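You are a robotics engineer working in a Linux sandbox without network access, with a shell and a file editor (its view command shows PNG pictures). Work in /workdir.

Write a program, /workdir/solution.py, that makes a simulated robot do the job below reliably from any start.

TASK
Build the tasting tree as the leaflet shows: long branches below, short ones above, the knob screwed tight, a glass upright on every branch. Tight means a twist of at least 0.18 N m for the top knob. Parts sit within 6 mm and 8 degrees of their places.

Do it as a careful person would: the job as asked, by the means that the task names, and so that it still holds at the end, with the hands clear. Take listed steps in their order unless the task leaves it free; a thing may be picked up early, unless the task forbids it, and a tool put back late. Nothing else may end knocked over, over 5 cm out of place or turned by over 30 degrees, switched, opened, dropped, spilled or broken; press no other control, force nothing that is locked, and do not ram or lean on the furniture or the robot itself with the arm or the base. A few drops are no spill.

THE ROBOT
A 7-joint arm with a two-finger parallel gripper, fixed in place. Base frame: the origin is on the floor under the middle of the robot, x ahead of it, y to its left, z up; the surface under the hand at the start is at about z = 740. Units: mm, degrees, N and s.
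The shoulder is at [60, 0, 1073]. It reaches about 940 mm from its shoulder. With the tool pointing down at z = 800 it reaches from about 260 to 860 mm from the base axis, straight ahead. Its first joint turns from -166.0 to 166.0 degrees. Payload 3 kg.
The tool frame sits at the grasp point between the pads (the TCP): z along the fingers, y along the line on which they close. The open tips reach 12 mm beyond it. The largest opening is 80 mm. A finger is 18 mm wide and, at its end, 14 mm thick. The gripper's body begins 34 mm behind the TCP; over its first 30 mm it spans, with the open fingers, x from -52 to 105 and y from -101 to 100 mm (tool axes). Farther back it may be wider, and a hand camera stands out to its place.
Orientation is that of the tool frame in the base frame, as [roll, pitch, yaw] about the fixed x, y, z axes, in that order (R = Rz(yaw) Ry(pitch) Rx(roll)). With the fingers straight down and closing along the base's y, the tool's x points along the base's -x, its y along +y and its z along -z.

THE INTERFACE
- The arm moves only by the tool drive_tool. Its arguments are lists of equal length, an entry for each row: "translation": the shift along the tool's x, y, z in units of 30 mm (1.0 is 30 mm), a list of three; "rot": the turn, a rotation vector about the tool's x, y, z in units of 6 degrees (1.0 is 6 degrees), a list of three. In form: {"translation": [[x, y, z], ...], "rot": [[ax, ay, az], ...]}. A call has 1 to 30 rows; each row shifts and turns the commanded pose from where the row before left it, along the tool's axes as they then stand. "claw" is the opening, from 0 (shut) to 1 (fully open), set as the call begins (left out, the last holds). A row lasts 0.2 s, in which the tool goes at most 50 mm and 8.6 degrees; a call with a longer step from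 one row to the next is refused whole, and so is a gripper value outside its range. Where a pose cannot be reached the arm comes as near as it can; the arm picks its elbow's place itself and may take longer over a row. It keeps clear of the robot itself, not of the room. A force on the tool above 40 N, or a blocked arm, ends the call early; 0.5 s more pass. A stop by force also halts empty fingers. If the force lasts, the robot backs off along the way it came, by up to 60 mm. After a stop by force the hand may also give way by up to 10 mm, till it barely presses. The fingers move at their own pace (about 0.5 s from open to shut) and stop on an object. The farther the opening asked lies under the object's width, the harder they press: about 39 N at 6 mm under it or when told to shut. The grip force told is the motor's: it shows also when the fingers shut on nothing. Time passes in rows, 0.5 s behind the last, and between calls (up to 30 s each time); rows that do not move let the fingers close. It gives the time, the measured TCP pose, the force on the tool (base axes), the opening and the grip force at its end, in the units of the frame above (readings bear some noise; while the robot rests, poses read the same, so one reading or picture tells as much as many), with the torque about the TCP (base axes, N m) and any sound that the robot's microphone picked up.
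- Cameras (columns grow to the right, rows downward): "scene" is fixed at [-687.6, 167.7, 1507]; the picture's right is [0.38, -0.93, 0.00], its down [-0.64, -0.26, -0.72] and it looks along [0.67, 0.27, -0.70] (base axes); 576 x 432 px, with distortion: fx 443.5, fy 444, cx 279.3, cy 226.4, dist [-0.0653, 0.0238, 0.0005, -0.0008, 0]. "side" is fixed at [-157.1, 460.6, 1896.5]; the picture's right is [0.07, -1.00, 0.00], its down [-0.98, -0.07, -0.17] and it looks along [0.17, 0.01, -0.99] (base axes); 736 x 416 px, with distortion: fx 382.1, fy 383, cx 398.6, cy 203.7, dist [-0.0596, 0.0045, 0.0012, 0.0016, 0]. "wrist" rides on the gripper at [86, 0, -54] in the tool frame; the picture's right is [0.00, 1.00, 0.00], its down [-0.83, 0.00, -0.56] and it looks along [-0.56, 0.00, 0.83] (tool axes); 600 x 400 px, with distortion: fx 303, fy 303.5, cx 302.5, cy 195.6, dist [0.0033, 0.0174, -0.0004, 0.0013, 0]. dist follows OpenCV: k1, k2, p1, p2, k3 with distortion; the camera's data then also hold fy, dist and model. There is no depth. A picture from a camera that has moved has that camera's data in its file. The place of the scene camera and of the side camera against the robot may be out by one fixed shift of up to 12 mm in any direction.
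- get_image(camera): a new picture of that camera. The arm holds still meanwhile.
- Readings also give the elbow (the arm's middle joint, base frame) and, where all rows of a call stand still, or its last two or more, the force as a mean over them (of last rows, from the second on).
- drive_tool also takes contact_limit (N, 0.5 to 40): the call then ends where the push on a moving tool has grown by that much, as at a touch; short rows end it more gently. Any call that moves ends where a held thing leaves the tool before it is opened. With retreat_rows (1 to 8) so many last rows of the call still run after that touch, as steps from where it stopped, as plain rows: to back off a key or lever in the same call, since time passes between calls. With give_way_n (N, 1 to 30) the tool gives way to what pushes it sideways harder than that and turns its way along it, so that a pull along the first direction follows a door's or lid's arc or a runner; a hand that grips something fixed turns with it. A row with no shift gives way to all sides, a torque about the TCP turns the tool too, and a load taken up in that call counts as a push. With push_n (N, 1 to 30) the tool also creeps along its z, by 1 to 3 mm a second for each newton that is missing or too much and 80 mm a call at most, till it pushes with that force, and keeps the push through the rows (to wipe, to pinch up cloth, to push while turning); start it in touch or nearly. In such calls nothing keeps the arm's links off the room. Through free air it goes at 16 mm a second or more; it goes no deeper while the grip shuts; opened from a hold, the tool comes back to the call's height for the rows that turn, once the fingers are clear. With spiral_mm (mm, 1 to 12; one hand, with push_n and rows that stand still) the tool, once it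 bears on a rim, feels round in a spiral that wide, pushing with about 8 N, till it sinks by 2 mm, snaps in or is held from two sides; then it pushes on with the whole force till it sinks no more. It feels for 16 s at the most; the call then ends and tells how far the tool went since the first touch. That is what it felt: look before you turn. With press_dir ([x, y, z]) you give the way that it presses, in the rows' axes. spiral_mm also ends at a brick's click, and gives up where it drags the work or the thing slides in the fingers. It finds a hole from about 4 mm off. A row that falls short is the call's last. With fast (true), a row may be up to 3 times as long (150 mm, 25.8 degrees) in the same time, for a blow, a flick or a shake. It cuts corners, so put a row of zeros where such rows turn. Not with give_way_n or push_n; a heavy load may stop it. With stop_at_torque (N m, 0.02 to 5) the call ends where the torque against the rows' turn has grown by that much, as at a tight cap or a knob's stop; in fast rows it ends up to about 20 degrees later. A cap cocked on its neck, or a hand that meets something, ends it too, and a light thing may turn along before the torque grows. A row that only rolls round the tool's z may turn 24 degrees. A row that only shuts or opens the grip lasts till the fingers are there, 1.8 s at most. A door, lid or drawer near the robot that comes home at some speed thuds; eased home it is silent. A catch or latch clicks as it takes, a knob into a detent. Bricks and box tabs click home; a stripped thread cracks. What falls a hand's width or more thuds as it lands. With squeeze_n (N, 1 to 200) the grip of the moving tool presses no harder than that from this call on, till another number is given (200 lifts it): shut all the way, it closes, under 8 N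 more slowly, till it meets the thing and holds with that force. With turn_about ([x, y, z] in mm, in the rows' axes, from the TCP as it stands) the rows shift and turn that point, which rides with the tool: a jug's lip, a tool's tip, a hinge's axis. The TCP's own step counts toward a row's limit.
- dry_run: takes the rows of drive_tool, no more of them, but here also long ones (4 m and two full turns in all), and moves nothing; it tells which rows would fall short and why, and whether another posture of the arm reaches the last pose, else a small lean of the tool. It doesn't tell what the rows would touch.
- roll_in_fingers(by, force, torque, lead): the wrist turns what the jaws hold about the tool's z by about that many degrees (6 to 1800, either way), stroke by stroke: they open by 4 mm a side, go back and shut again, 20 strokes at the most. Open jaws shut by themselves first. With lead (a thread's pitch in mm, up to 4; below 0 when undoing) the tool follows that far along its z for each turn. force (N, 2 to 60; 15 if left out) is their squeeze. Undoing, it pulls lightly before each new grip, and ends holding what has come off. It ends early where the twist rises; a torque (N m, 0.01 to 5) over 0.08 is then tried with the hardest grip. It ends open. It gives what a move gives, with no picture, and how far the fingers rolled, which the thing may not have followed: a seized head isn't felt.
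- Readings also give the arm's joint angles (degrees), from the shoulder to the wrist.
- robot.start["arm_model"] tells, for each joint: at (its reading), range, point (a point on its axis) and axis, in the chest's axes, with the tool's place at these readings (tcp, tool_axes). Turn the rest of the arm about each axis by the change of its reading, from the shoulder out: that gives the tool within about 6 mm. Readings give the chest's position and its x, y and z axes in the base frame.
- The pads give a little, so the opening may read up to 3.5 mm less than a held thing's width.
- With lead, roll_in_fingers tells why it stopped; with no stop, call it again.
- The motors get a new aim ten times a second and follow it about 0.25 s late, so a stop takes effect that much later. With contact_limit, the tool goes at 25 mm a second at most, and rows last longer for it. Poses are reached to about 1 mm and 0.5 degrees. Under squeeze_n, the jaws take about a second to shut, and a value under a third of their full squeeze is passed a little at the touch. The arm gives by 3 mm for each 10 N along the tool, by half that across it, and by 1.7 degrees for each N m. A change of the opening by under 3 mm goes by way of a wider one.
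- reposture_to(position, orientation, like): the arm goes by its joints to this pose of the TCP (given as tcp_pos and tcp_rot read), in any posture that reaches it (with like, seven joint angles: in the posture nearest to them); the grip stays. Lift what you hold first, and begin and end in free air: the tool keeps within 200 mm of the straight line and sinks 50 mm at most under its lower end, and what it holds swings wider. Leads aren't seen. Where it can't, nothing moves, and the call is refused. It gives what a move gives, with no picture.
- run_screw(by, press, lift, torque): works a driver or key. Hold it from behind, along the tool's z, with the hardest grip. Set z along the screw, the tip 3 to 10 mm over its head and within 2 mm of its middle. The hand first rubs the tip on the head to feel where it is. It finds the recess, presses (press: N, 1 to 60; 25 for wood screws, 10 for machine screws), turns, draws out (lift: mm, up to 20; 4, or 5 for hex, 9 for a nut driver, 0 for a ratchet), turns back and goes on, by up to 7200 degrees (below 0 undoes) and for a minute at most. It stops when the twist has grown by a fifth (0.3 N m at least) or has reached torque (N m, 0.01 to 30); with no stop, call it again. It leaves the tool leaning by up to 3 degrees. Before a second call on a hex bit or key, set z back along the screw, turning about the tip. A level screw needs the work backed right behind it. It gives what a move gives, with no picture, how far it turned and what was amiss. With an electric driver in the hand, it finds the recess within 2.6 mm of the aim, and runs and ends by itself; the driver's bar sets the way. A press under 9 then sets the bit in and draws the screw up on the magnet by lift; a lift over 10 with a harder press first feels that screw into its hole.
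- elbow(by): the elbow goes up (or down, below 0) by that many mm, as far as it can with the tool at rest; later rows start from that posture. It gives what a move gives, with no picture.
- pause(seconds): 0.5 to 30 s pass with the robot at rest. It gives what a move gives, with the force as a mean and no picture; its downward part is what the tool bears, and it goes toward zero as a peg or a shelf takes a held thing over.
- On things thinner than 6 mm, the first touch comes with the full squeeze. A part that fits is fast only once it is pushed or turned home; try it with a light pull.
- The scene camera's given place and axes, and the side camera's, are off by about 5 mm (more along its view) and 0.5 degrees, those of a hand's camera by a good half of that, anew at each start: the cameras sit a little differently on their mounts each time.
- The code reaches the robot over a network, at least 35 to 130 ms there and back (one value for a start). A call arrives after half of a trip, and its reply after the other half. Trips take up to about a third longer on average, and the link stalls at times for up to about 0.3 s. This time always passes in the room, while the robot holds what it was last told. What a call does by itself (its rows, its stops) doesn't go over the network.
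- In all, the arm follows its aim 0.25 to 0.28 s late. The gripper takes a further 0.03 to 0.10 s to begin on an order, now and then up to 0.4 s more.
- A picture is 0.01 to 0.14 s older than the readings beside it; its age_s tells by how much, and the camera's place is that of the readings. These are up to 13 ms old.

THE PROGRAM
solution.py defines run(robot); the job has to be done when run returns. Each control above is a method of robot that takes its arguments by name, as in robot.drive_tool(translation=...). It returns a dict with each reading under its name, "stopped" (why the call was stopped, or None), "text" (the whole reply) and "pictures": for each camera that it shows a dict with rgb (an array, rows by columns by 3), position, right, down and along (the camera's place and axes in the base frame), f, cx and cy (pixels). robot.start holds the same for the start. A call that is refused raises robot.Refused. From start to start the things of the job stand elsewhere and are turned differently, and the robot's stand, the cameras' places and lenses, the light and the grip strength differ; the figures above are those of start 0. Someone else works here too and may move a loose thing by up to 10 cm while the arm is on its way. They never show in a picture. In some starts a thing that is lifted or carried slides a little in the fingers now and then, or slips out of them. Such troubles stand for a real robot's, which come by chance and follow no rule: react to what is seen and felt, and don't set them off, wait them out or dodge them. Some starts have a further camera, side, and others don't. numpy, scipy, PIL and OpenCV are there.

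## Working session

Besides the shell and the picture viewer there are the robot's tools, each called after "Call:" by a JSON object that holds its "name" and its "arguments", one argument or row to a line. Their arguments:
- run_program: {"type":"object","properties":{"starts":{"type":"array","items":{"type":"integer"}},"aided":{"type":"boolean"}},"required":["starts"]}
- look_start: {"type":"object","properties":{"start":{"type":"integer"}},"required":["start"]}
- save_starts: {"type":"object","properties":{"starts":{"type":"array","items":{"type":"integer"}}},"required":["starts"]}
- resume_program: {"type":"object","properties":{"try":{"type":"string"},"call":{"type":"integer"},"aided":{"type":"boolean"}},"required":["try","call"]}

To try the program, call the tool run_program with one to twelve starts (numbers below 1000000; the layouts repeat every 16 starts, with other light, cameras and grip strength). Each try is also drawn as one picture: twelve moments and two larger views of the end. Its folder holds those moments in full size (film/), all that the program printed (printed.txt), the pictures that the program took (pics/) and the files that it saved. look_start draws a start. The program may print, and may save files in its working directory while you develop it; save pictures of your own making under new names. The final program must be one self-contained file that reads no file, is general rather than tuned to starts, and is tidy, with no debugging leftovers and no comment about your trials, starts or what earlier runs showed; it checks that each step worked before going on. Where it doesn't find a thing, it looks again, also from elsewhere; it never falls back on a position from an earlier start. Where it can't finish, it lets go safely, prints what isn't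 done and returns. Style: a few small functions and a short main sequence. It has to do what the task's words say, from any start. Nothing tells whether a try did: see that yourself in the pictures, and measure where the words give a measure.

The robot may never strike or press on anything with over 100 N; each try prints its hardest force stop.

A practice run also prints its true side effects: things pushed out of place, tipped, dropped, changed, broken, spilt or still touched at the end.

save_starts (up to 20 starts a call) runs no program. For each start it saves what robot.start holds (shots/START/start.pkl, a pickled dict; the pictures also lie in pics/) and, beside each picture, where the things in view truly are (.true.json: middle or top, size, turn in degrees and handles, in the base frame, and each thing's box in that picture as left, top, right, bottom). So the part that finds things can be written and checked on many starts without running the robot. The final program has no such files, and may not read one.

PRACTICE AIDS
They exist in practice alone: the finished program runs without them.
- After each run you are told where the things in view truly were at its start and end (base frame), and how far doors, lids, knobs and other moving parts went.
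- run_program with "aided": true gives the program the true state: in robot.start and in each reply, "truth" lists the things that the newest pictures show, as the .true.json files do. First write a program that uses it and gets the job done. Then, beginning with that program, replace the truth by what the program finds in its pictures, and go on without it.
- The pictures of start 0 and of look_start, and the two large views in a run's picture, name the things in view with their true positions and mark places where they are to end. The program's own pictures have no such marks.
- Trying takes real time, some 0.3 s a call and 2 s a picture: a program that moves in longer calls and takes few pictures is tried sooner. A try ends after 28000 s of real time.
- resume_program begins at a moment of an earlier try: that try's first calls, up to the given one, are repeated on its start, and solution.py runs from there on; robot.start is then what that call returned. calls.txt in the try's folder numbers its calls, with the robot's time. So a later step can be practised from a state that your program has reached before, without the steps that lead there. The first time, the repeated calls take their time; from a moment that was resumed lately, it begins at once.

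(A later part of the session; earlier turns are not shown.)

View /workdir/v/a.png

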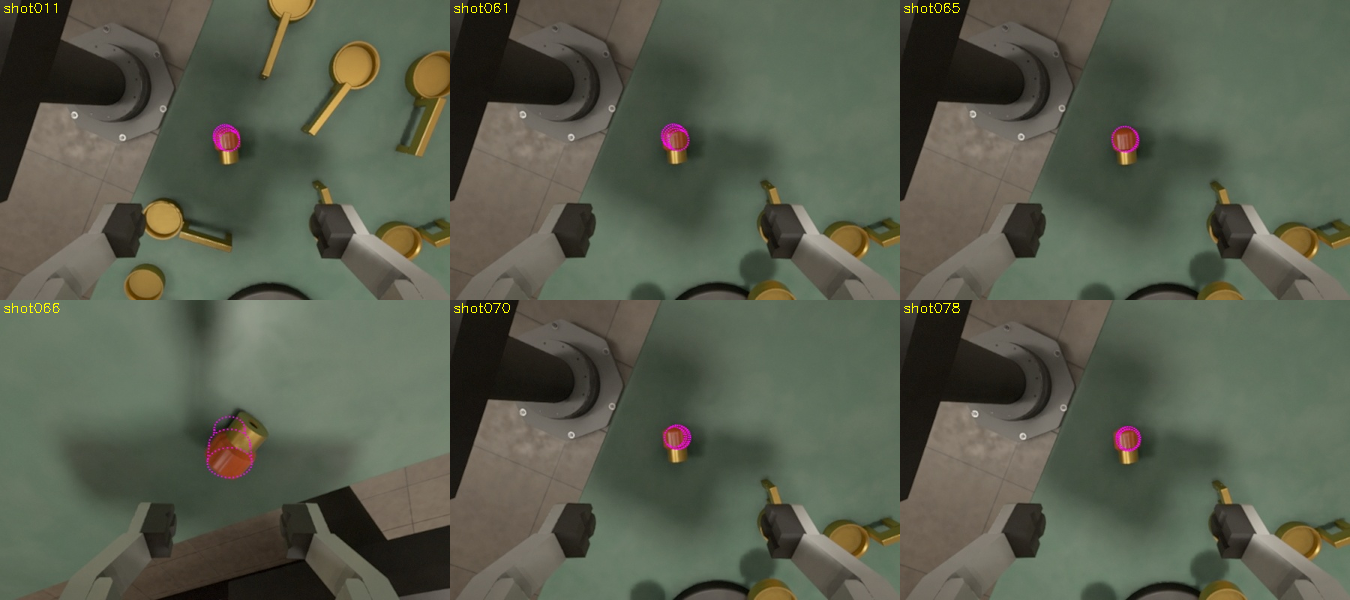

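```bash
cd /workdir; ls; wc -l src/*.py; cat mk.sh
```

```text
__pycache__
dev.py
dev2.py
devlog.py
devtail.py
e1.py
e2.py
e3.py
ed.py
freeze.sh
geo.py
h1.py
ik.py
jl.py
last.sh
lib.py
m1.py
m2.py
m3.py
meas.py
mk.sh
mont.py
par1.pkl
par2.pkl
pics
reach.py
runs
shots
shots.sh
showlog.py
sim.py
simlib.py
simrun.py
simsrc
slip.py
solution.py
src
src_old1
src_old2
start0
t.py
t1.py
t2.py
t3.py
t4.py
times.py
top.py
v
x.py
x_scen.py
  287 src/a_geometry.py
  172 src/b_vision.py
  175 src/b_vision2.py
  122 src/c_arm.py
  140 src/d_plan.py
  242 src/e_cell.py
  133 src/f_choose.py
  265 src/g_steps.py
   99 src/h_main.py
 1635 total
#!/bin/bash
# builds solution.py from the sources: "final" strips the development lines; otherwise the dev tail and experiment files are added
cd /workdir; python - "$@" <<'P'
import glob,sys
parts=[open(f).read().rstrip('\n') for f in sorted(glob.glob('src/[a-y]_*.py'))]
if sys.argv[1:]==['final']: parts=['\n'.join(l for l in p.split('\n') if not l.endswith('#dev')) for p in parts]
else: parts+=[open(f).read() for f in ['devtail.py']+sys.argv[1:]]
open('solution.py','w').write('\n\n\n'.join(parts)+'\n')
P
python -m py_compile solution.py
```

```bash
cd /workdir; cat src/a_geometry.py src/b_vision.py
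```

```text
"""Builds the tasting tree in the leaflet's order, guided by the wrist camera.

Lengths are in mm, angles in degrees, and poses are 4 x 4 matrices in the base frame.
"""
import collections
import functools
import itertools
from typing import NamedTuple

import cv2
import numpy as np
from scipy.spatial import ConvexHull, Delaunay, KDTree
from scipy.spatial.transform import Rotation

TABLE_Z = 740.0
SHOULDER = np.array([60.0, 0.0])
SHOULDER_Z = 1073.0
CAMERA_AT = np.array([86.0, 0.0, -54.0])
CAMERA_LOOKS = np.array([-0.56, 0.0, 0.83])


class Trouble(Exception):
    """A step did not work out."""


# ---------------------------------------------------------------- poses

def shift(x=0.0, y=0.0, z=0.0, rx=0.0, ry=0.0, rz=0.0):
    """The pose of a shift and a rotation vector."""
    pose = np.eye(4)
    pose[:3, :3] = cv2.Rodrigues(np.radians([float(rx), ry, rz]))[0]
    pose[:3, 3] = x, y, z
    return pose


def inverse(pose):
    return np.linalg.inv(pose)


def apply(pose, points):
    return np.asarray(points, float) @ pose[:3, :3].T + pose[:3, 3]


def turn_of(pose):
    return Rotation.from_matrix(pose[:3, :3]).as_rotvec(degrees=True)


def bearing(vector):
    return np.degrees(np.arctan2(vector[1], vector[0]))


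def wrap(angle, low=-180.0, period=360.0):
    return (angle - low) % period + low


def tilt_of(pose):
    return np.degrees(np.arccos(np.clip(pose[2, 2], -1, 1)))


def distance(a, b):
    return np.linalg.norm(a[:3, 3] - b[:3, 3])


def raised(pose, by):
    return shift(z=by) @ pose


def at_height(pose, z):
    return raised(pose, z - pose[2, 3])


def backed(hand, by):
    return hand @ shift(z=-by)


def hand_at(point, heading, lean=0.0):
    """Fingers down, the camera facing along `heading`; `lean` tips the hand to the camera's side."""
    return shift(*point, rz=heading) @ shift(ry=180.0 - lean)


def looking_at(point, heading, lean, away):
    """The hand's pose that puts a point in the middle of the wrist camera's picture."""
    return hand_at(point, heading, lean) @ shift(*-(CAMERA_AT + away * CAMERA_LOOKS))


# ---------------------------------------------------------------- shapes

def line(a, b, step, least=3):
    """Points between two ends, with their direction."""
    length = np.linalg.norm(b - a)
    count = max(least, int(length / step))
    along = (np.arange(count) + 0.7) / (count + 0.4)
    return np.hstack([a + np.outer(along, b - a), np.tile((b - a) / length, (count, 1))])


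def circle(x, radius, z):
    """Points round a level circle, with their direction."""
    a = np.linspace(0, 2 * np.pi, int(np.clip(2.4 * radius, 16, 96)), endpoint=False)
    return np.c_[x + radius * np.cos(a), radius * np.sin(a), z + 0 * a, -np.sin(a), np.cos(a), 0 * a]


def square(half, frame):
    corners = apply(frame, [[half, half, 0], [-half, half, 0], [-half, -half, 0], [half, -half, 0]])
    return np.vstack([line(corners[i - 1], corners[i], 2.0) for i in range(4)])


def crossed(enter, leave):
    """Whether rays that enter and leave a solid at these shares of their length pass through it."""
    return (leave > np.maximum(enter, 0) + 1e-6) & (enter < 1)


class Box:
    def __init__(self, xs, ys, zs, **turn):
        low, high = np.sort(np.array([xs, ys, zs], float), axis=1).T
        self.half = (high - low) / 2
        self.frame = shift(**turn) @ shift(*(high + low) / 2)
        self.into = inverse(self.frame)
        self.corners = apply(self.frame, np.array(list(itertools.product((-1, 1), repeat=3))) * self.half)

    def edges(self):
        return np.vstack([line(self.corners[i], self.corners[i | bit], 3.0)
                          for i in range(8) for bit in (1, 2, 4) if not i & bit])

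    def contour(self, eye):
        return np.empty((0, 6))

    def cloud(self):
        ticks = [np.linspace(-half, half, int(half / 4.5) + 2) for half in self.half]
        return apply(self.frame, list(itertools.product(*ticks)))

    def hides(self, points, eye, slack):
        start = apply(self.into, points)
        ray = apply(self.into, eye) - start + 1e-9
        a, b = (-self.half - slack - start) / ray, (self.half + slack - start) / ray
        return crossed(np.minimum(a, b).max(1), np.maximum(a, b).min(1))

    def gap(self, points):
        outside = np.abs(apply(self.into, points)) - self.half
        return np.linalg.norm(np.maximum(outside, 0), axis=1) + np.minimum(outside.max(1), 0)


class Round:
    """An upright cylinder or cone about a point of the x axis."""

    def __init__(self, radius, z0, z1, top=None, x=0.0):
        self.x, self.r0, self.r1, self.z0, self.z1 = x, radius, top or radius, z0, z1

    def edges(self):
        return np.vstack([circle(self.x, self.r0, self.z0), circle(self.x, self.r1, self.z1)])

    def contour(self, eye):
        to_eye = eye[:2] - [self.x, 0]
        radius = self.r0 + (self.r1 - self.r0) * (eye[2] - self.z0) / (self.z1 - self.z0)
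        if radius >= np.linalg.norm(to_eye):
            return np.empty((0, 6))
        spread = np.degrees(np.arccos(radius / np.linalg.norm(to_eye)))
        sides = [shift(self.x, rz=bearing(to_eye) + side * spread) for side in (-1, 1)]
        return np.vstack([line(*apply(side, [[self.r0, 0, self.z0], [self.r1, 0, self.z1]]), 3.0)
                          for side in sides])

    def cloud(self):
        levels = np.linspace(0, 1, int((self.z1 - self.z0) / 12) + 2)
        wall = [circle(self.x, self.r0 + t * (self.r1 - self.r0), self.z0 + t * (self.z1 - self.z0))
                for t in levels]
        lid = [circle(self.x, r, self.z1) for r in np.arange(self.r1 - 14, 0, -14)]
        return np.vstack(wall + lid)[::2, :3]

    def hides(self, points, eye, slack):
        start, ray = points - [self.x, 0, 0], eye - points + 1e-9
        radius = np.clip(self.r0 + (self.r1 - self.r0) * (points[:, 2] - self.z0) / (self.z1 - self.z0),
                         self.r0, self.r1) if slack < 0 else self.r1
        a, b = (ray[:, :2] ** 2).sum(1), (start[:, :2] * ray[:, :2]).sum(1)
        root = np.sqrt(np.maximum(b * b - a * ((start[:, :2] ** 2).sum(1) - (radius + slack) ** 2), 0))
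        low, high = (self.z0 - slack - start[:, 2]) / ray[:, 2], (self.z1 + slack - start[:, 2]) / ray[:, 2]
        return crossed(np.maximum((-b - root) / a, np.minimum(low, high)),
                       np.minimum((root - b) / a, np.maximum(low, high)))

    def gap(self, points):
        radial = np.hypot(points[:, 0] - self.x, points[:, 1]) - self.r1
        axial = np.maximum(self.z0 - points[:, 2], points[:, 2] - self.z1)
        return np.hypot(np.maximum(radial, 0), np.maximum(axial, 0)) + np.minimum(np.maximum(radial, axial), 0)


class Shape:
    """Solids, with marks (further edges that show on them) and bulk (further space to keep out of)."""

    def __init__(self, solids, marks=(), bulk=()):
        self.solids, self.marks, self.bulk = solids, list(marks), list(bulk)

    def edges(self):
        return np.vstack([solid.edges() for solid in self.solids] + self.marks)

    def cloud(self):
        return np.vstack([solid.cloud() for solid in self.solids + self.bulk])

    def hides(self, points, eye, slack):
        return np.any([solid.hides(points, eye, slack) for solid in self.solids], axis=0)

    def outline(self, eye):
        """The edges in sight from a point of the shape's own frame."""
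        edges = np.vstack([self.edges] + [solid.contour(eye) for solid in self.solids])
        return edges[~self.hides(edges[:, :3], eye, -0.25)]

    def gap(self, points):
        return np.min([solid.gap(points) for solid in self.solids], axis=0)


class Placed:
    """A shape at a pose, as one solid of a larger shape."""

    def __init__(self, shape, pose):
        self.shape, self.pose, self.into = shape, pose, inverse(pose)

    def edges(self):
        return np.empty((0, 6))

    def contour(self, eye):
        edges = self.shape.outline(apply(self.into, eye))
        return np.hstack([apply(self.pose, edges[:, :3]), edges[:, 3:] @ self.pose[:3, :3].T])

    def cloud(self):
        return apply(self.pose, self.shape.cloud)

    def hides(self, points, eye, slack):
        return self.shape.hides(apply(self.into, points), apply(self.into, eye), slack)

    def gap(self, points):
        return self.shape.gap(apply(self.into, points))


SOCKET_RADIUS = 21.0
LOWER_HUB_TOP, UPPER_HUB_TOP, STUD_TOP = 69.0, 163.0, 174.0
PEG, DISH_FLOOR = 19.0, 3.0
DISH_AT = {"long branch": 84.0, "short branch": 55.0}


def sockets(z):
    return [square(4.1, shift(rz=90 * k) @ shift(SOCKET_RADIUS, 0, z)) for k in range(4)]


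def branch(dish):
    """The origin is under the peg, and x points to the dish."""
    end, wide = dish - 24.9, (-3.9, 3.9)
    return Shape([Round(24.7, 0, 12.3, x=dish), Box((-3.7, end), wide, (19, 30)),
                  Box(wide, wide, (0, 19)), Box((end - 7.6, end), wide, (0, 19))], [circle(dish, 22.2, 12.3)])


SHAPES = {
    "foot": Shape([Round(74.8, 0, 14.2), Round(29.6, 45, LOWER_HUB_TOP), Round(2.7, UPPER_HUB_TOP, STUD_TOP),
                   Box((-3.65, 3.65), (-3.65, 3.65), (LOWER_HUB_TOP, UPPER_HUB_TOP), rz=45)],
                  sockets(LOWER_HUB_TOP)),
    "long branch": branch(DISH_AT["long branch"]),
    "short branch": branch(DISH_AT["short branch"]),
    "sleeve": Shape([Round(11.9, 0, 70)], [circle(0, 7.0, 70)]),
    "hub": Shape([Round(29.6, 0, 24)], sockets(24) + [square(4.1, shift(z=24))]),
    "knob": Shape([Round(11.0, 0, 16.8), Round(13.8, 16.8, 33.5)], bulk=[Round(1, 33.5, 40)]),
    "glass": Shape([Round(19.2, 0, 68.2, top=26.1)]),
    "leaflet": Shape([Box((0, 297), (-210, 210), (-1, 1), ry=-60)],
                     bulk=[Box((0, 302), (-215, 215), (-5, 5), ry=-60)]),
}


def fingers(opening, shut=80.0):
    """The fingers at an opening, or the space that they sweep from there till they are shut on something."""
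    return [Box(xs, (side * (min(opening, shut) / 2 + inner), side * (opening / 2 + outer)), zs) for side in (-1, 1)
            for xs, inner, outer, zs in (((-9, 9), 0, 15, (-8, 12)), ((-10.5, 10.5), 3, 27, (-34, -8)))]


class Part:
    def __init__(self, kind, pose, shape=None):
        self.kind, self.pose, self.shape = kind, pose, shape or SHAPES[kind]
        self.score, self.parked, self.fallen = 0.0, 0, False

    def copy(self, change=np.eye(4)):
        return Part(self.kind, self.pose @ change, self.shape)

    @property
    def at(self):
        return self.pose[:3, 3]

    @property
    def cloud(self):
        return apply(self.pose, self.shape.cloud)


# ---------------------------------------------------------------- pictures

def sample(image, pixels):
    """An image's values at an array of pixels."""
    count = pixels.size // 2
    flat = np.resize(pixels.astype(np.float32), (count // 256 + 1, 256, 2))
    values = cv2.remap(image, flat, None, cv2.INTER_LINEAR, borderMode=cv2.BORDER_REPLICATE)
    return values.reshape(flat.size // 2, -1)[:count].reshape(pixels.shape[:-1] + image.shape[2:])


def grain_of(image, blur):
    """The direction of the edges as a vector of twice their angle, of length up to one."""
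    gx, gy = (cv2.Sobel(image, -1, *d, scale=1 / 8) for d in ((1, 0), (0, 1)))
    tensor = np.dstack([(gx * gx - gy * gy).sum(2), 2 * (gx * gy).sum(2), (gx * gx + gy * gy).sum(2)])
    tensor = cv2.GaussianBlur(tensor, (0, 0), 0.7)
    return cv2.GaussianBlur(tensor[..., :2] / (tensor[..., 2:] + 0.005), (0, 0), blur)


def doubled(normals):
    return np.stack([normals[..., 0] ** 2 - normals[..., 1] ** 2, 2 * normals[..., 0] * normals[..., 1]], -1)


def colours_of(rgb):
    """Masks of the table's green, of brass, of the knob's red, of the leaflet's white, and of grey."""
    smooth = cv2.blur(rgb, (3, 3))
    logs = np.log(smooth + 8)
    red, yellow = logs[..., 0] - logs[..., 1], logs[..., 1] - logs[..., 2]
    red -= np.percentile(red, 4)
    green = red < 0.13
    level, cast = np.median(smooth[..., 1][green]), np.median(yellow[green])
    masks = {"green": green & (yellow < cast + 0.3), "red": red > 0.85}
    masks["brass"] = ((yellow > cast + 0.3) | (smooth[..., 0] > 245)) & ~masks["red"]
    masks["grey"] = ~(masks["green"] | masks["red"] | masks["brass"])
    masks["white"] = (smooth.min(2) > 1.3 * level) & ~green & (yellow < cast + 0.2)
    return {name: mask.astype(np.float32) for name, mask in masks.items()}


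class View:
    """A picture, with what is needed to compare it with shapes."""

    def __init__(self, picture, hand=None, opening=0.0):
        self.lens, self.hand, self.stated = picture, hand, np.eye(4)
        self.stated[:3] = np.column_stack([picture[key] for key in ("right", "down", "along", "position")])
        self.camera = self.stated
        self.fingers = Shape(fingers(opening))
        rgb = picture["rgb"].astype(np.float32)
        logs = np.log(rgb + 8)
        self.tones = np.dstack([0.25 * np.sqrt(rgb + 4).mean(2), 2 * (logs[..., 0] - logs[..., 1]),
                                1.5 * (logs[..., 1] - logs[..., 2])])
        self.grain = grain_of(self.tones, 0.7)
        self.colours = colours_of(rgb)

    def project(self, points, camera=None):
        local = apply(inverse(self.camera if camera is None else camera), points)
        x, y = (local[..., i] / np.maximum(local[..., 2], 1) for i in (0, 1))
        k1, k2, p1, p2, _ = self.lens["dist"]
        r2 = np.minimum(x * x + y * y, 3)
        scale = 1 + k1 * r2 + k2 * r2 * r2 + 2 * (p1 * y + p2 * x)
        return np.stack([(x * scale + p2 * r2) * self.lens["f"] + self.lens["cx"],
                         (y * scale + p1 * r2) * self.lens["fy"] + self.lens["cy"]], -1)

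    def sees(self, points, others=()):
        """Which points are in the picture and hidden neither by the fingers nor by other parts."""
        eye, pixels = self.camera[:3, 3], self.project(points)
        seen = ((pixels > 4) & (pixels < np.array(self.tones.shape[1::-1]) - 5)).all(1)
        screens = [(other.shape, other.pose, 0.8) for other in others]
        screens += [] if self.hand is None else [(self.fingers, self.hand, 1.5)]
        for shape, pose, slack in screens:
            if seen.any():
                into = inverse(pose)
                seen[seen] = ~shape.hides(apply(into, points[seen]), apply(into, eye), slack)
        return seen

    def outline(self, part, others=()):
        """The part's edge points in sight (in its own frame), their pixels and the edges' normals."""
        edges = part.shape.outline(apply(inverse(part.pose), self.camera[:3, 3]))
        edges = edges[self.sees(apply(part.pose, edges[:, :3]), [o for o in others if o is not part])]
        pixels = self.project(apply(part.pose, edges[:, :3]))
        along = self.project(apply(part.pose, edges[:, :3] + edges[:, 3:])) - pixels
        length = np.linalg.norm(along, axis=1)
        keep = length > 0.25
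        return edges[keep, :3], pixels[keep], (along[:, ::-1] * [-1, 1])[keep] / length[keep, None]

    def match(self, part, reach, others=()):
        """Edge points of the part, with the nearest edge in the picture across each, and its normal."""
        points, pixels, normals = self.outline(part, others)
        if len(points) == 0:
            return points, pixels, normals
        steps = np.arange(-reach - 1, reach + 1.01, 0.5)
        across = pixels[:, None] + steps[:, None] * normals[:, None]
        profile = sum(sample(self.tones, across + side * (normals[:, None, ::-1] * [-1, 1]))
                      for side in (-1, 0, 1)) / 3
        slope, steps = np.linalg.norm(profile[:, 3:] - profile[:, :-3], axis=2), steps[1:-2] + 0.25
        before, here, after = slope[:, :-2], slope[:, 1:-1], slope[:, 2:]
        merit = np.minimum(here, 0.5) * (here >= np.maximum(before, after)) * np.exp(-(steps[1:-1] / reach) ** 2)
        offset = steps[1:-1] + 0.25 * (before - after) / np.minimum(before - 2 * here + after, -1e-6)
        offset, found = offset[np.arange(len(points)), merit.argmax(1)], merit.max(1) > 0.08
        return points[found], (pixels + offset[:, None] * normals)[found], normals[found]


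def support(part, views, others=()):
    """How well the pictures show the part's edges (up to 1), and how many edge points are in sight."""
    scores = [np.zeros(0)]
    for view in views:
        _, pixels, normals = view.outline(part, others)
        if len(pixels):
            scores.append((sample(view.grain, pixels) * doubled(normals)).sum(1))
    scores = np.concatenate(scores)
    return scores.sum() / (len(scores) + 10), len(scores)


def settle(residuals, play, gone, softness):
    """A robust least-squares step for unknowns that may vary by about `play` each and have `gone` so far."""
    errors = residuals(np.zeros(len(play)))
    slopes = np.column_stack([(residuals(0.01 * unit) - errors) / 0.01 if free else 0 * errors
                              for unit, free in zip(np.eye(len(play)), play)]) * play
    step = np.zeros(len(play))
    for _ in range(8):
        weighted = slopes.T / (1 + ((errors + slopes @ step) / softness) ** 2)
        step = -np.linalg.solve(weighted @ slopes + np.eye(len(play)), weighted @ errors + gone / (play + 1e-9))
    return step * play


ON_TABLE = (10, 10, 0, 0, 0, 10)
ROUND = ("sleeve", "knob", "glass")


def fit(part, views, others=(), play=ON_TABLE, reaches=(4, 3, 2, 1.5), mount_play=(0,) * 6):
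    """Moves the part (and, given play, the camera on its mount) till its edges lie on the pictures'."""
    play = np.array(play + mount_play, float)
    play[5] *= part.kind not in ROUND
    gone = np.zeros(12)
    for reach in reaches:
        matches = [view.match(part, reach, others) for view in views]

        def residuals(x):
            pose, nudge = part.pose @ shift(*x[:6]), shift(*x[6:])
            return np.concatenate([((view.project(apply(pose, points), view.camera @ nudge) - pixels) * normals).sum(1)
                                   for view, (points, pixels, normals) in zip(views, matches)])

        step = settle(residuals, play, gone, reach / 4)
        gone += step
        part.pose = part.pose @ shift(*step[:6])
        for view in views:
            view.camera = view.camera @ shift(*step[6:])


def scan(part, views, others, shifts, turns, blur=0.1):
    """Moves the part by the best of some turns (in its own frame) and shifts (in the base frame)."""
    trials, scores = [part.copy(turn) for turn in turns], []
    grains = [cv2.GaussianBlur(view.grain, (0, 0), blur) for view in views]
    for trial in trials:
        total, count = np.zeros(len(shifts)), 10
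        for view, grain in zip(views, grains):
            points, _, normals = view.outline(trial, [other for other in others if other is not part])
            keep = slice(None, None, len(points) // (300 if blur < 1 else 50) + 1)
            if len(points):
                seen = sample(grain, view.project(apply(trial.pose, points[keep]) + shifts[:, None]))
                total, count = total + (seen * doubled(normals[keep])).sum((1, 2)), count + len(points[keep])
        scores.append(total / count)
    turn, place = np.unravel_index(np.argmax(scores), np.shape(scores))
    part.pose = shift(*shifts[place]) @ trials[turn].pose


def mesh(span, step, axes=np.eye(3)[:2]):
    """A square or cube of shifts along some axes."""
    ticks = np.arange(-span, span + 0.01, step)
    return np.array(list(itertools.product(ticks, repeat=len(axes)))) @ axes


def yaws(angles):
    return [shift(rz=angle) for angle in angles]
```

```bash
cd /workdir; cat src/b_vision2.py src/c_arm.py
```

```text
# ---------------------------------------------------------------- finding parts

def rays_to_level(view, mask, z):
    """Where the pixels of a mask's largest patch lie on a level plane."""
    count, labels, stats, _ = cv2.connectedComponentsWithStats(cv2.erode(mask, np.ones((3, 3))).astype(np.uint8))
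    if count < 2:
        return np.empty((0, 2))
    pixels = np.argwhere((labels == 1 + stats[1:, 4].argmax())[::3, ::3])[:, ::-1] * 3.0
    lens = view.lens
    matrix = np.array([[lens["f"], 0, lens["cx"]], [0, lens["fy"], lens["cy"]], [0, 0, 1.0]])
    flat = cv2.undistortPoints(pixels[:, None].copy(), matrix, np.array(lens["dist"], float))[:, 0]
    rays, eye = np.c_[flat, np.ones(len(flat))] @ view.camera[:3, :3].T, view.camera[:3, 3]
    rays = rays[rays[:, 2] < -0.2]
    return (eye + rays * (z - eye[2]) / rays[:, 2:])[:, :2]


def table_top(views, step):
    """A grid over as much of the table within reach as the views have shown."""
    green = np.vstack([rays_to_level(view, view.colours["green"], TABLE_Z) for view in views])
    grid = np.mgrid[-1000:1000:step, -1000:1000:step].reshape(2, -1).T
    grid = grid[np.hypot(*grid.T) < 1000] + SHOULDER
    grid = grid[Delaunay(green[ConvexHull(green).vertices]).find_simplex(grid) >= 0]
    return np.c_[grid, np.full(len(grid), TABLE_Z)]


def tint(views, points, colour, others=()):
    """The share of the views that show a colour at each point, and the number that see the point."""
    seen = np.array([view.sees(points, others) for view in views])
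    shown = np.array([sample(view.colours[colour], view.project(points)) for view in views])
    return (seen * shown).sum(0) / (seen.sum(0) + 0.01), seen.sum(0)


def find_leaflet(views):
    """The pose in which the card covers most white and has least white beside it."""
    card = SHAPES["leaflet"].solids[0]
    inside = [(x, y, 0) for x in np.linspace(-0.93, 0.6, 6) for y in np.linspace(-0.95, 0.95, 8)]
    beside = [point for t in np.linspace(-1, 1, 8) for point in ((-1.1, t, 0), (t, -1.07, 0), (t, 1.07, 0))]
    points = apply(card.frame, card.half * np.array(inside + beside))
    signs = np.r_[np.ones(len(inside)), -np.ones(len(beside))]
    grid = table_top(views, 25.0)
    white, seen = tint(views, grid + [0, 0, 60], "white")
    middle = np.median(grid[np.argsort(-white * np.minimum(seen, 3))[:80]], axis=0)
    pose = shift(*middle, rz=bearing(middle[:2] - SHOULDER))
    for step, ticks in ((40.0, range(-4, 5)), (16.0, range(-3, 4)), (6.0, range(-2, 3))):
        poses = [pose @ shift(step * i, step * j, rz=step * k / 5) for i, j, k in itertools.product(ticks, repeat=3)]
        white, seen = tint(views, np.vstack([apply(pose, points) for pose in poses]), "white")
        pose = poses[(((white - 0.4) * np.sqrt(seen)).reshape(len(poses), -1) @ signs).argmax()]
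    leaflet = Part("leaflet", pose)
    fit(leaflet, views, reaches=(10, 8, 6, 4, 3))
    return leaflet


SEEN = 0.42
RINGS = {"foot": (14.2, 74.8, "grey"), "hub": (24, 29.6, "brass"), "branch": (12.3, 24.7, "brass"),
         "glass": (68.2, 26.1, "grey"), "sleeve": (70, 11.9, "grey"), "knob": (30, 13.8, "red")}


def ring_places(family, views, grid, others, most):
    """The places on the table over which the family's top rim shows best, in its colour."""
    z, radius, colour = RINGS[family]
    if family == "foot":
        grid = grid[tint(views, grid + [0, 0, z], "green", others)[0] < 0.3]
    else:
        grid = grid[tint(views, grid + [0, 0, z], colour, others)[0] > 0.45]
    a = np.linspace(0, 2 * np.pi, 20, endpoint=False)
    ring, total, count = np.c_[radius * np.cos(a), radius * np.sin(a), z + 0 * a], np.zeros(len(grid)), 0.5
    for view in views:
        seen = view.sees(grid + [0, 0, z], others)
        if seen.any():
            pixels = view.project(grid[seen, None] + ring)
            along = np.roll(pixels, 1, 1) - np.roll(pixels, -1, 1)
            along /= np.linalg.norm(along, axis=2, keepdims=True) + 1e-9
            total[seen] -= (sample(view.grain, pixels) * doubled(along)).sum(2).mean(1)
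        count = count + seen
    score, places = total / count, []
    while len(places) < most and len(grid) and score.max() > 0.15:
        places.append(grid[score.argmax()])
        score[np.linalg.norm(grid - places[-1], axis=1) < 22] = 0
    return places


def guesses_at(family, place, views, others):
    """Parts that may stand at a place; a branch's bar tells its direction."""
    if family != "branch":
        return [Part(family, shift(*place))]
    angles = np.arange(0, 360, 3.0)
    bar = np.array([(-r, side, 29) for side in (0, -11, 11) for r in range(30, 58, 4)])
    points = np.vstack([apply(shift(*place, rz=angle), bar) for angle in angles])
    brass = tint(views, points, "brass", others)[0].reshape(len(angles), 3, -1).mean(2) @ [1, -0.2, -0.2]
    yaw = angles[(brass + np.roll(brass, 1) + np.roll(brass, -1)).argmax()]
    return [Part(kind, shift(*place, rz=yaw) @ shift(-dish)) for kind, dish in DISH_AT.items()]


def best_seen(parts, views, others):
    """Scores some guesses, and gives the one that explains most of the pictures' edges."""
    def merit(part):
        part.score, count = support(part, views, others)
        return (part.score - 0.3) * count
    return max(parts, key=merit)


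def overlap(a, b):
    return distance(a.pose, b.pose) < 250 and b.shape.gap(apply(inverse(b.pose) @ a.pose, a.shape.cloud)).min() < -1


def find_foot(known, views, grid, others):
    """The foot with what is known to be on it, wherever it stands, or None."""
    guesses = [Part("foot", shift(*place, rz=bearing(known.pose[:3, 0])), known.shape)
               for place in ring_places("foot", views, grid, others, 3)]
    for guess in guesses:
        scan(guess, views, others, mesh(1.5, 1.5), yaws(range(-45, 45, 3)))
        fit(guess, views, others)
        guess.score = support(guess, views, others)[0]
    return max((guess for guess in guesses if guess.score > SEEN), key=lambda guess: guess.score, default=None)


def find_parts(wanted, views, grid, others):
    """Up to the wanted numbers of parts that stand on the grid besides the others, best seen first."""
    found, parts = [], []
    for family in sorted({kind.split()[-1] for kind in wanted}):
        for place in ring_places(family, views, grid, others, 14 if family in ("branch", "glass") else 3):
            guesses = guesses_at(family, place, views, others)
            for guess in guesses:
                if family == "hub":
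                    scan(guess, views, others, mesh(1.5, 1.5), yaws(range(0, 90, 6)))
                fit(guess, views, others)
            found.append(best_seen(guesses, views, others))
    for part in sorted(found, key=lambda part: -part.score):
        if (part.score > SEEN and sum(other.kind == part.kind for other in parts) < wanted[part.kind]
                and not any(overlap(part, other) for other in parts + others)):
            parts.append(part)
    return parts


def strange_spots(views, points, others):
    """The middles of the largest clumps of points that show as neither bare table nor a known part."""
    points = points[tint(views, points, "green")[0] < 0.3]
    green, count, spots = np.zeros(len(points)), 0, []
    for view in views:
        eye = view.camera[:3, 3]
        free = view.sees(eye + (points - eye) * (TABLE_Z - eye[2]) / (points[:, 2:] - eye[2]), others)
        green, count = green + free * sample(view.colours["green"], view.project(points)), count + free
    points = points[(count > 2) & (green < 0.15 * count)]
    while len(spots) < 3 and len(points) > 8:
        densest = points[KDTree(points).query_ball_point(points, 20, return_length=True).argmax()]
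        spots.append(points[np.linalg.norm(points - densest, axis=1) < 45].mean(0))
        points = points[np.linalg.norm(points - densest, axis=1) > 70]
    return spots


def attitudes(kind):
    """The ways in which a fallen part may be turned: the knob any way, round ones may lie, flat ones lean."""
    tilts = [shift(rz=heading) @ shift(ry=tilt) @ shift(rz=-heading)
             for tilt in np.arange(0, 181 if kind == "knob" else 100 if kind in ROUND else 40, 11.25)
             for heading in np.linspace(0, 360, 1 + int(32 * np.sin(np.radians(tilt))), endpoint=False)]
    return [tilt @ yaw for tilt in tilts for yaw in yaws(range(0, 360, 12) if kind in DISH_AT else [0])]


def find_fallen(kind, spot, views, others):
    """The pose near a spot, however tilted, in which close pictures show a part best."""
    turns, guesses = attitudes(kind), []
    middle = shift(*-SHAPES[kind].cloud.mean(0))
    for first in range(7):
        guess = Part(kind, shift(*spot))
        scan(guess, views, [], mesh(20, 4, np.eye(3)), [turn @ middle for turn in turns[first::7]], blur=2.5)
        fit(guess, views, others, (10,) * 6, reaches=(10, 8, 6, 4, 3))
        if kind == "hub":
            scan(guess, views, others, mesh(0, 1), yaws(range(0, 90, 3)))
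        fit(guess, views, others, (3,) * 6)
        guesses.append(guess)
    part = best_seen(guesses, views, others)
    if kind in ROUND:
        part.pose = shift(*part.at, rz=bearing(part.pose[:3, 2])) @ shift(ry=tilt_of(part.pose))
    part.fallen = True
    return part
# ---------------------------------------------------------------- the arm

def rows_between(poses):
    steps = [inverse(a) @ b for a, b in zip(poses, poses[1:])]
    return {"translation": [(step[:3, 3] / 30).tolist() for step in steps],
            "rot": [(turn_of(step) / 6).tolist() for step in steps]}


def in_rows(poses):
    """The poses after the first, with more between them wherever a step is too long for a row."""
    rows = []
    for a, b in zip(poses, poses[1:]):
        step = np.r_[(inverse(a) @ b)[:3, 3], turn_of(inverse(a) @ b)]
        count = 1 + int(max(np.linalg.norm(step[:3]) / 49, np.linalg.norm(step[3:]) / 8.5))
        rows += [a @ shift(*step * k / count) for k in range(1, count + 1)]
    return rows


def heading_of(hand):
    return bearing(hand[:3, 1]) - 90


def azimuth(pose):
    return bearing(pose[:2, 3] - SHOULDER)


def radius_of(pose):
    return np.linalg.norm(pose[:2, 3] - SHOULDER)


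def wrist_turn(hand):
    """The hand's heading against the direction from the shoulder, in the range that the wrist has there."""
    return wrap(heading_of(hand) - azimuth(hand), np.interp(azimuth(hand), (88, 110), (-134, -120)))


def glide(start, end, step, wrist=0.0, ease=True):
    """Poses on an arc round the shoulder, the wrist turning by about `wrist`."""
    swing = wrap(azimuth(end) - azimuth(start))
    spin = swing + wrist + wrap(heading_of(end) - heading_of(start) - swing - wrist)
    tip = turn_of(inverse(start) @ shift(rz=-spin) @ end)
    radii, heights = np.array([radius_of(start), radius_of(end)]), np.array([start[2, 3], end[2, 3]])
    length = np.linalg.norm([np.radians(swing) * radii.max(), np.ptp(radii), np.ptp(heights)])
    pace = np.ones(int(np.ceil(max(length / step, np.hypot(spin, np.linalg.norm(tip)) / 7.5, 1))))
    if ease and len(pace) > 1:
        pace = np.r_[0.3, 0.7, pace[1:], 0.7, 0.3]
    poses = []
    for t in np.cumsum(pace) / pace.sum():
        pose = shift(rz=spin * t) @ start @ shift(0, 0, 0, *tip * t)
        pose[:3, 3] = apply(shift(*SHOULDER, rz=azimuth(start) + swing * t),
                            [radii @ [1 - t, t], 0, heights @ [1 - t, t]])
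        poses.append(pose)
    return poses


class Arm:
    """Moves the hand to poses, keeping an estimate of the pose that the motors aim at."""

    def __init__(self, robot):
        self.robot = robot
        self.reply = robot.start
        self.aim = self.pose

    @property
    def pose(self):
        pose = shift(*self.reply["tcp_pos"])
        pose[:3, :3] = Rotation.from_euler("xyz", self.reply["tcp_rot"], degrees=True).as_matrix()
        return pose

    @property
    def opening(self):
        return self.reply["gripper_width"]

    @property
    def force(self):
        return np.array(self.reply.get("mean force", self.reply["wrist_force"]), float)

    @property
    def wrist(self):
        """The wrist's turn as it stands, which may lie a little outside its usual range."""
        return wrap(wrist_turn(self.aim), -self.reply["joint angles"][6] - 180)

    def note(self, reply, trust=1.0):
        """Takes in a reply; `trust` is how far the aim's estimate follows the measured pose."""
        self.reply = reply
        error = inverse(self.aim) @ self.pose
        if reply["stopped"] or np.linalg.norm(error[:3, 3]) > 8:
            trust = 1.0
        self.aim = self.aim @ shift(*trust * error[:3, 3], *trust * turn_of(error))

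    def follow(self, poses, trust=0.6, **options):
        """Runs through the poses; tells whether the hand got to the last without a stop."""
        while poses:
            poses = in_rows([self.aim] + poses)
            count = -(-len(poses) // ((len(poses) + 29) // 30))
            part, poses = poses[:count], poses[count:]
            reply = self.robot.drive_tool(**rows_between([self.aim] + part), **options)
            self.aim = part[-1]
            self.note(reply, trust)
            if reply["stopped"] or distance(self.pose, part[-1]) > 12:
                return False
        return True

    def move(self, goal, step=40.0, still=0, **options):
        return self.follow(glide(self.aim, goal, step, ease=step > 10) + [goal] * still, **options)

    def rest(self, rows=3, trust=0.0, **options):
        return self.follow([self.aim] * rows, trust, **options)

    def straighten(self, goal):
        """Goes by the joints to a pose in free air, in the posture that has the elbow on top."""
        self.aim = goal
        self.note(self.robot.reposture_to(
            position=goal[:3, 3].tolist(), like=[float(azimuth(goal)), 0, 0, 120, 0, 60, -float(wrist_turn(goal))],
            orientation=Rotation.from_matrix(goal[:3, :3]).as_euler("xyz", degrees=True).tolist()), 1.0)

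    def can_pass(self, goals):
        """Whether the arm reaches these poses one after the other."""
        poses, turn = [self.aim], self.wrist
        for goal in goals:
            way = glide(poses[-1], goal, 40.0, wrist_turn(goal) - turn, ease=False)
            poses, turn = poses + way[::-1][::6][::-1], wrist_turn(goal)
        return "would fall short" not in self.robot.dry_run(**rows_between(poses))
```

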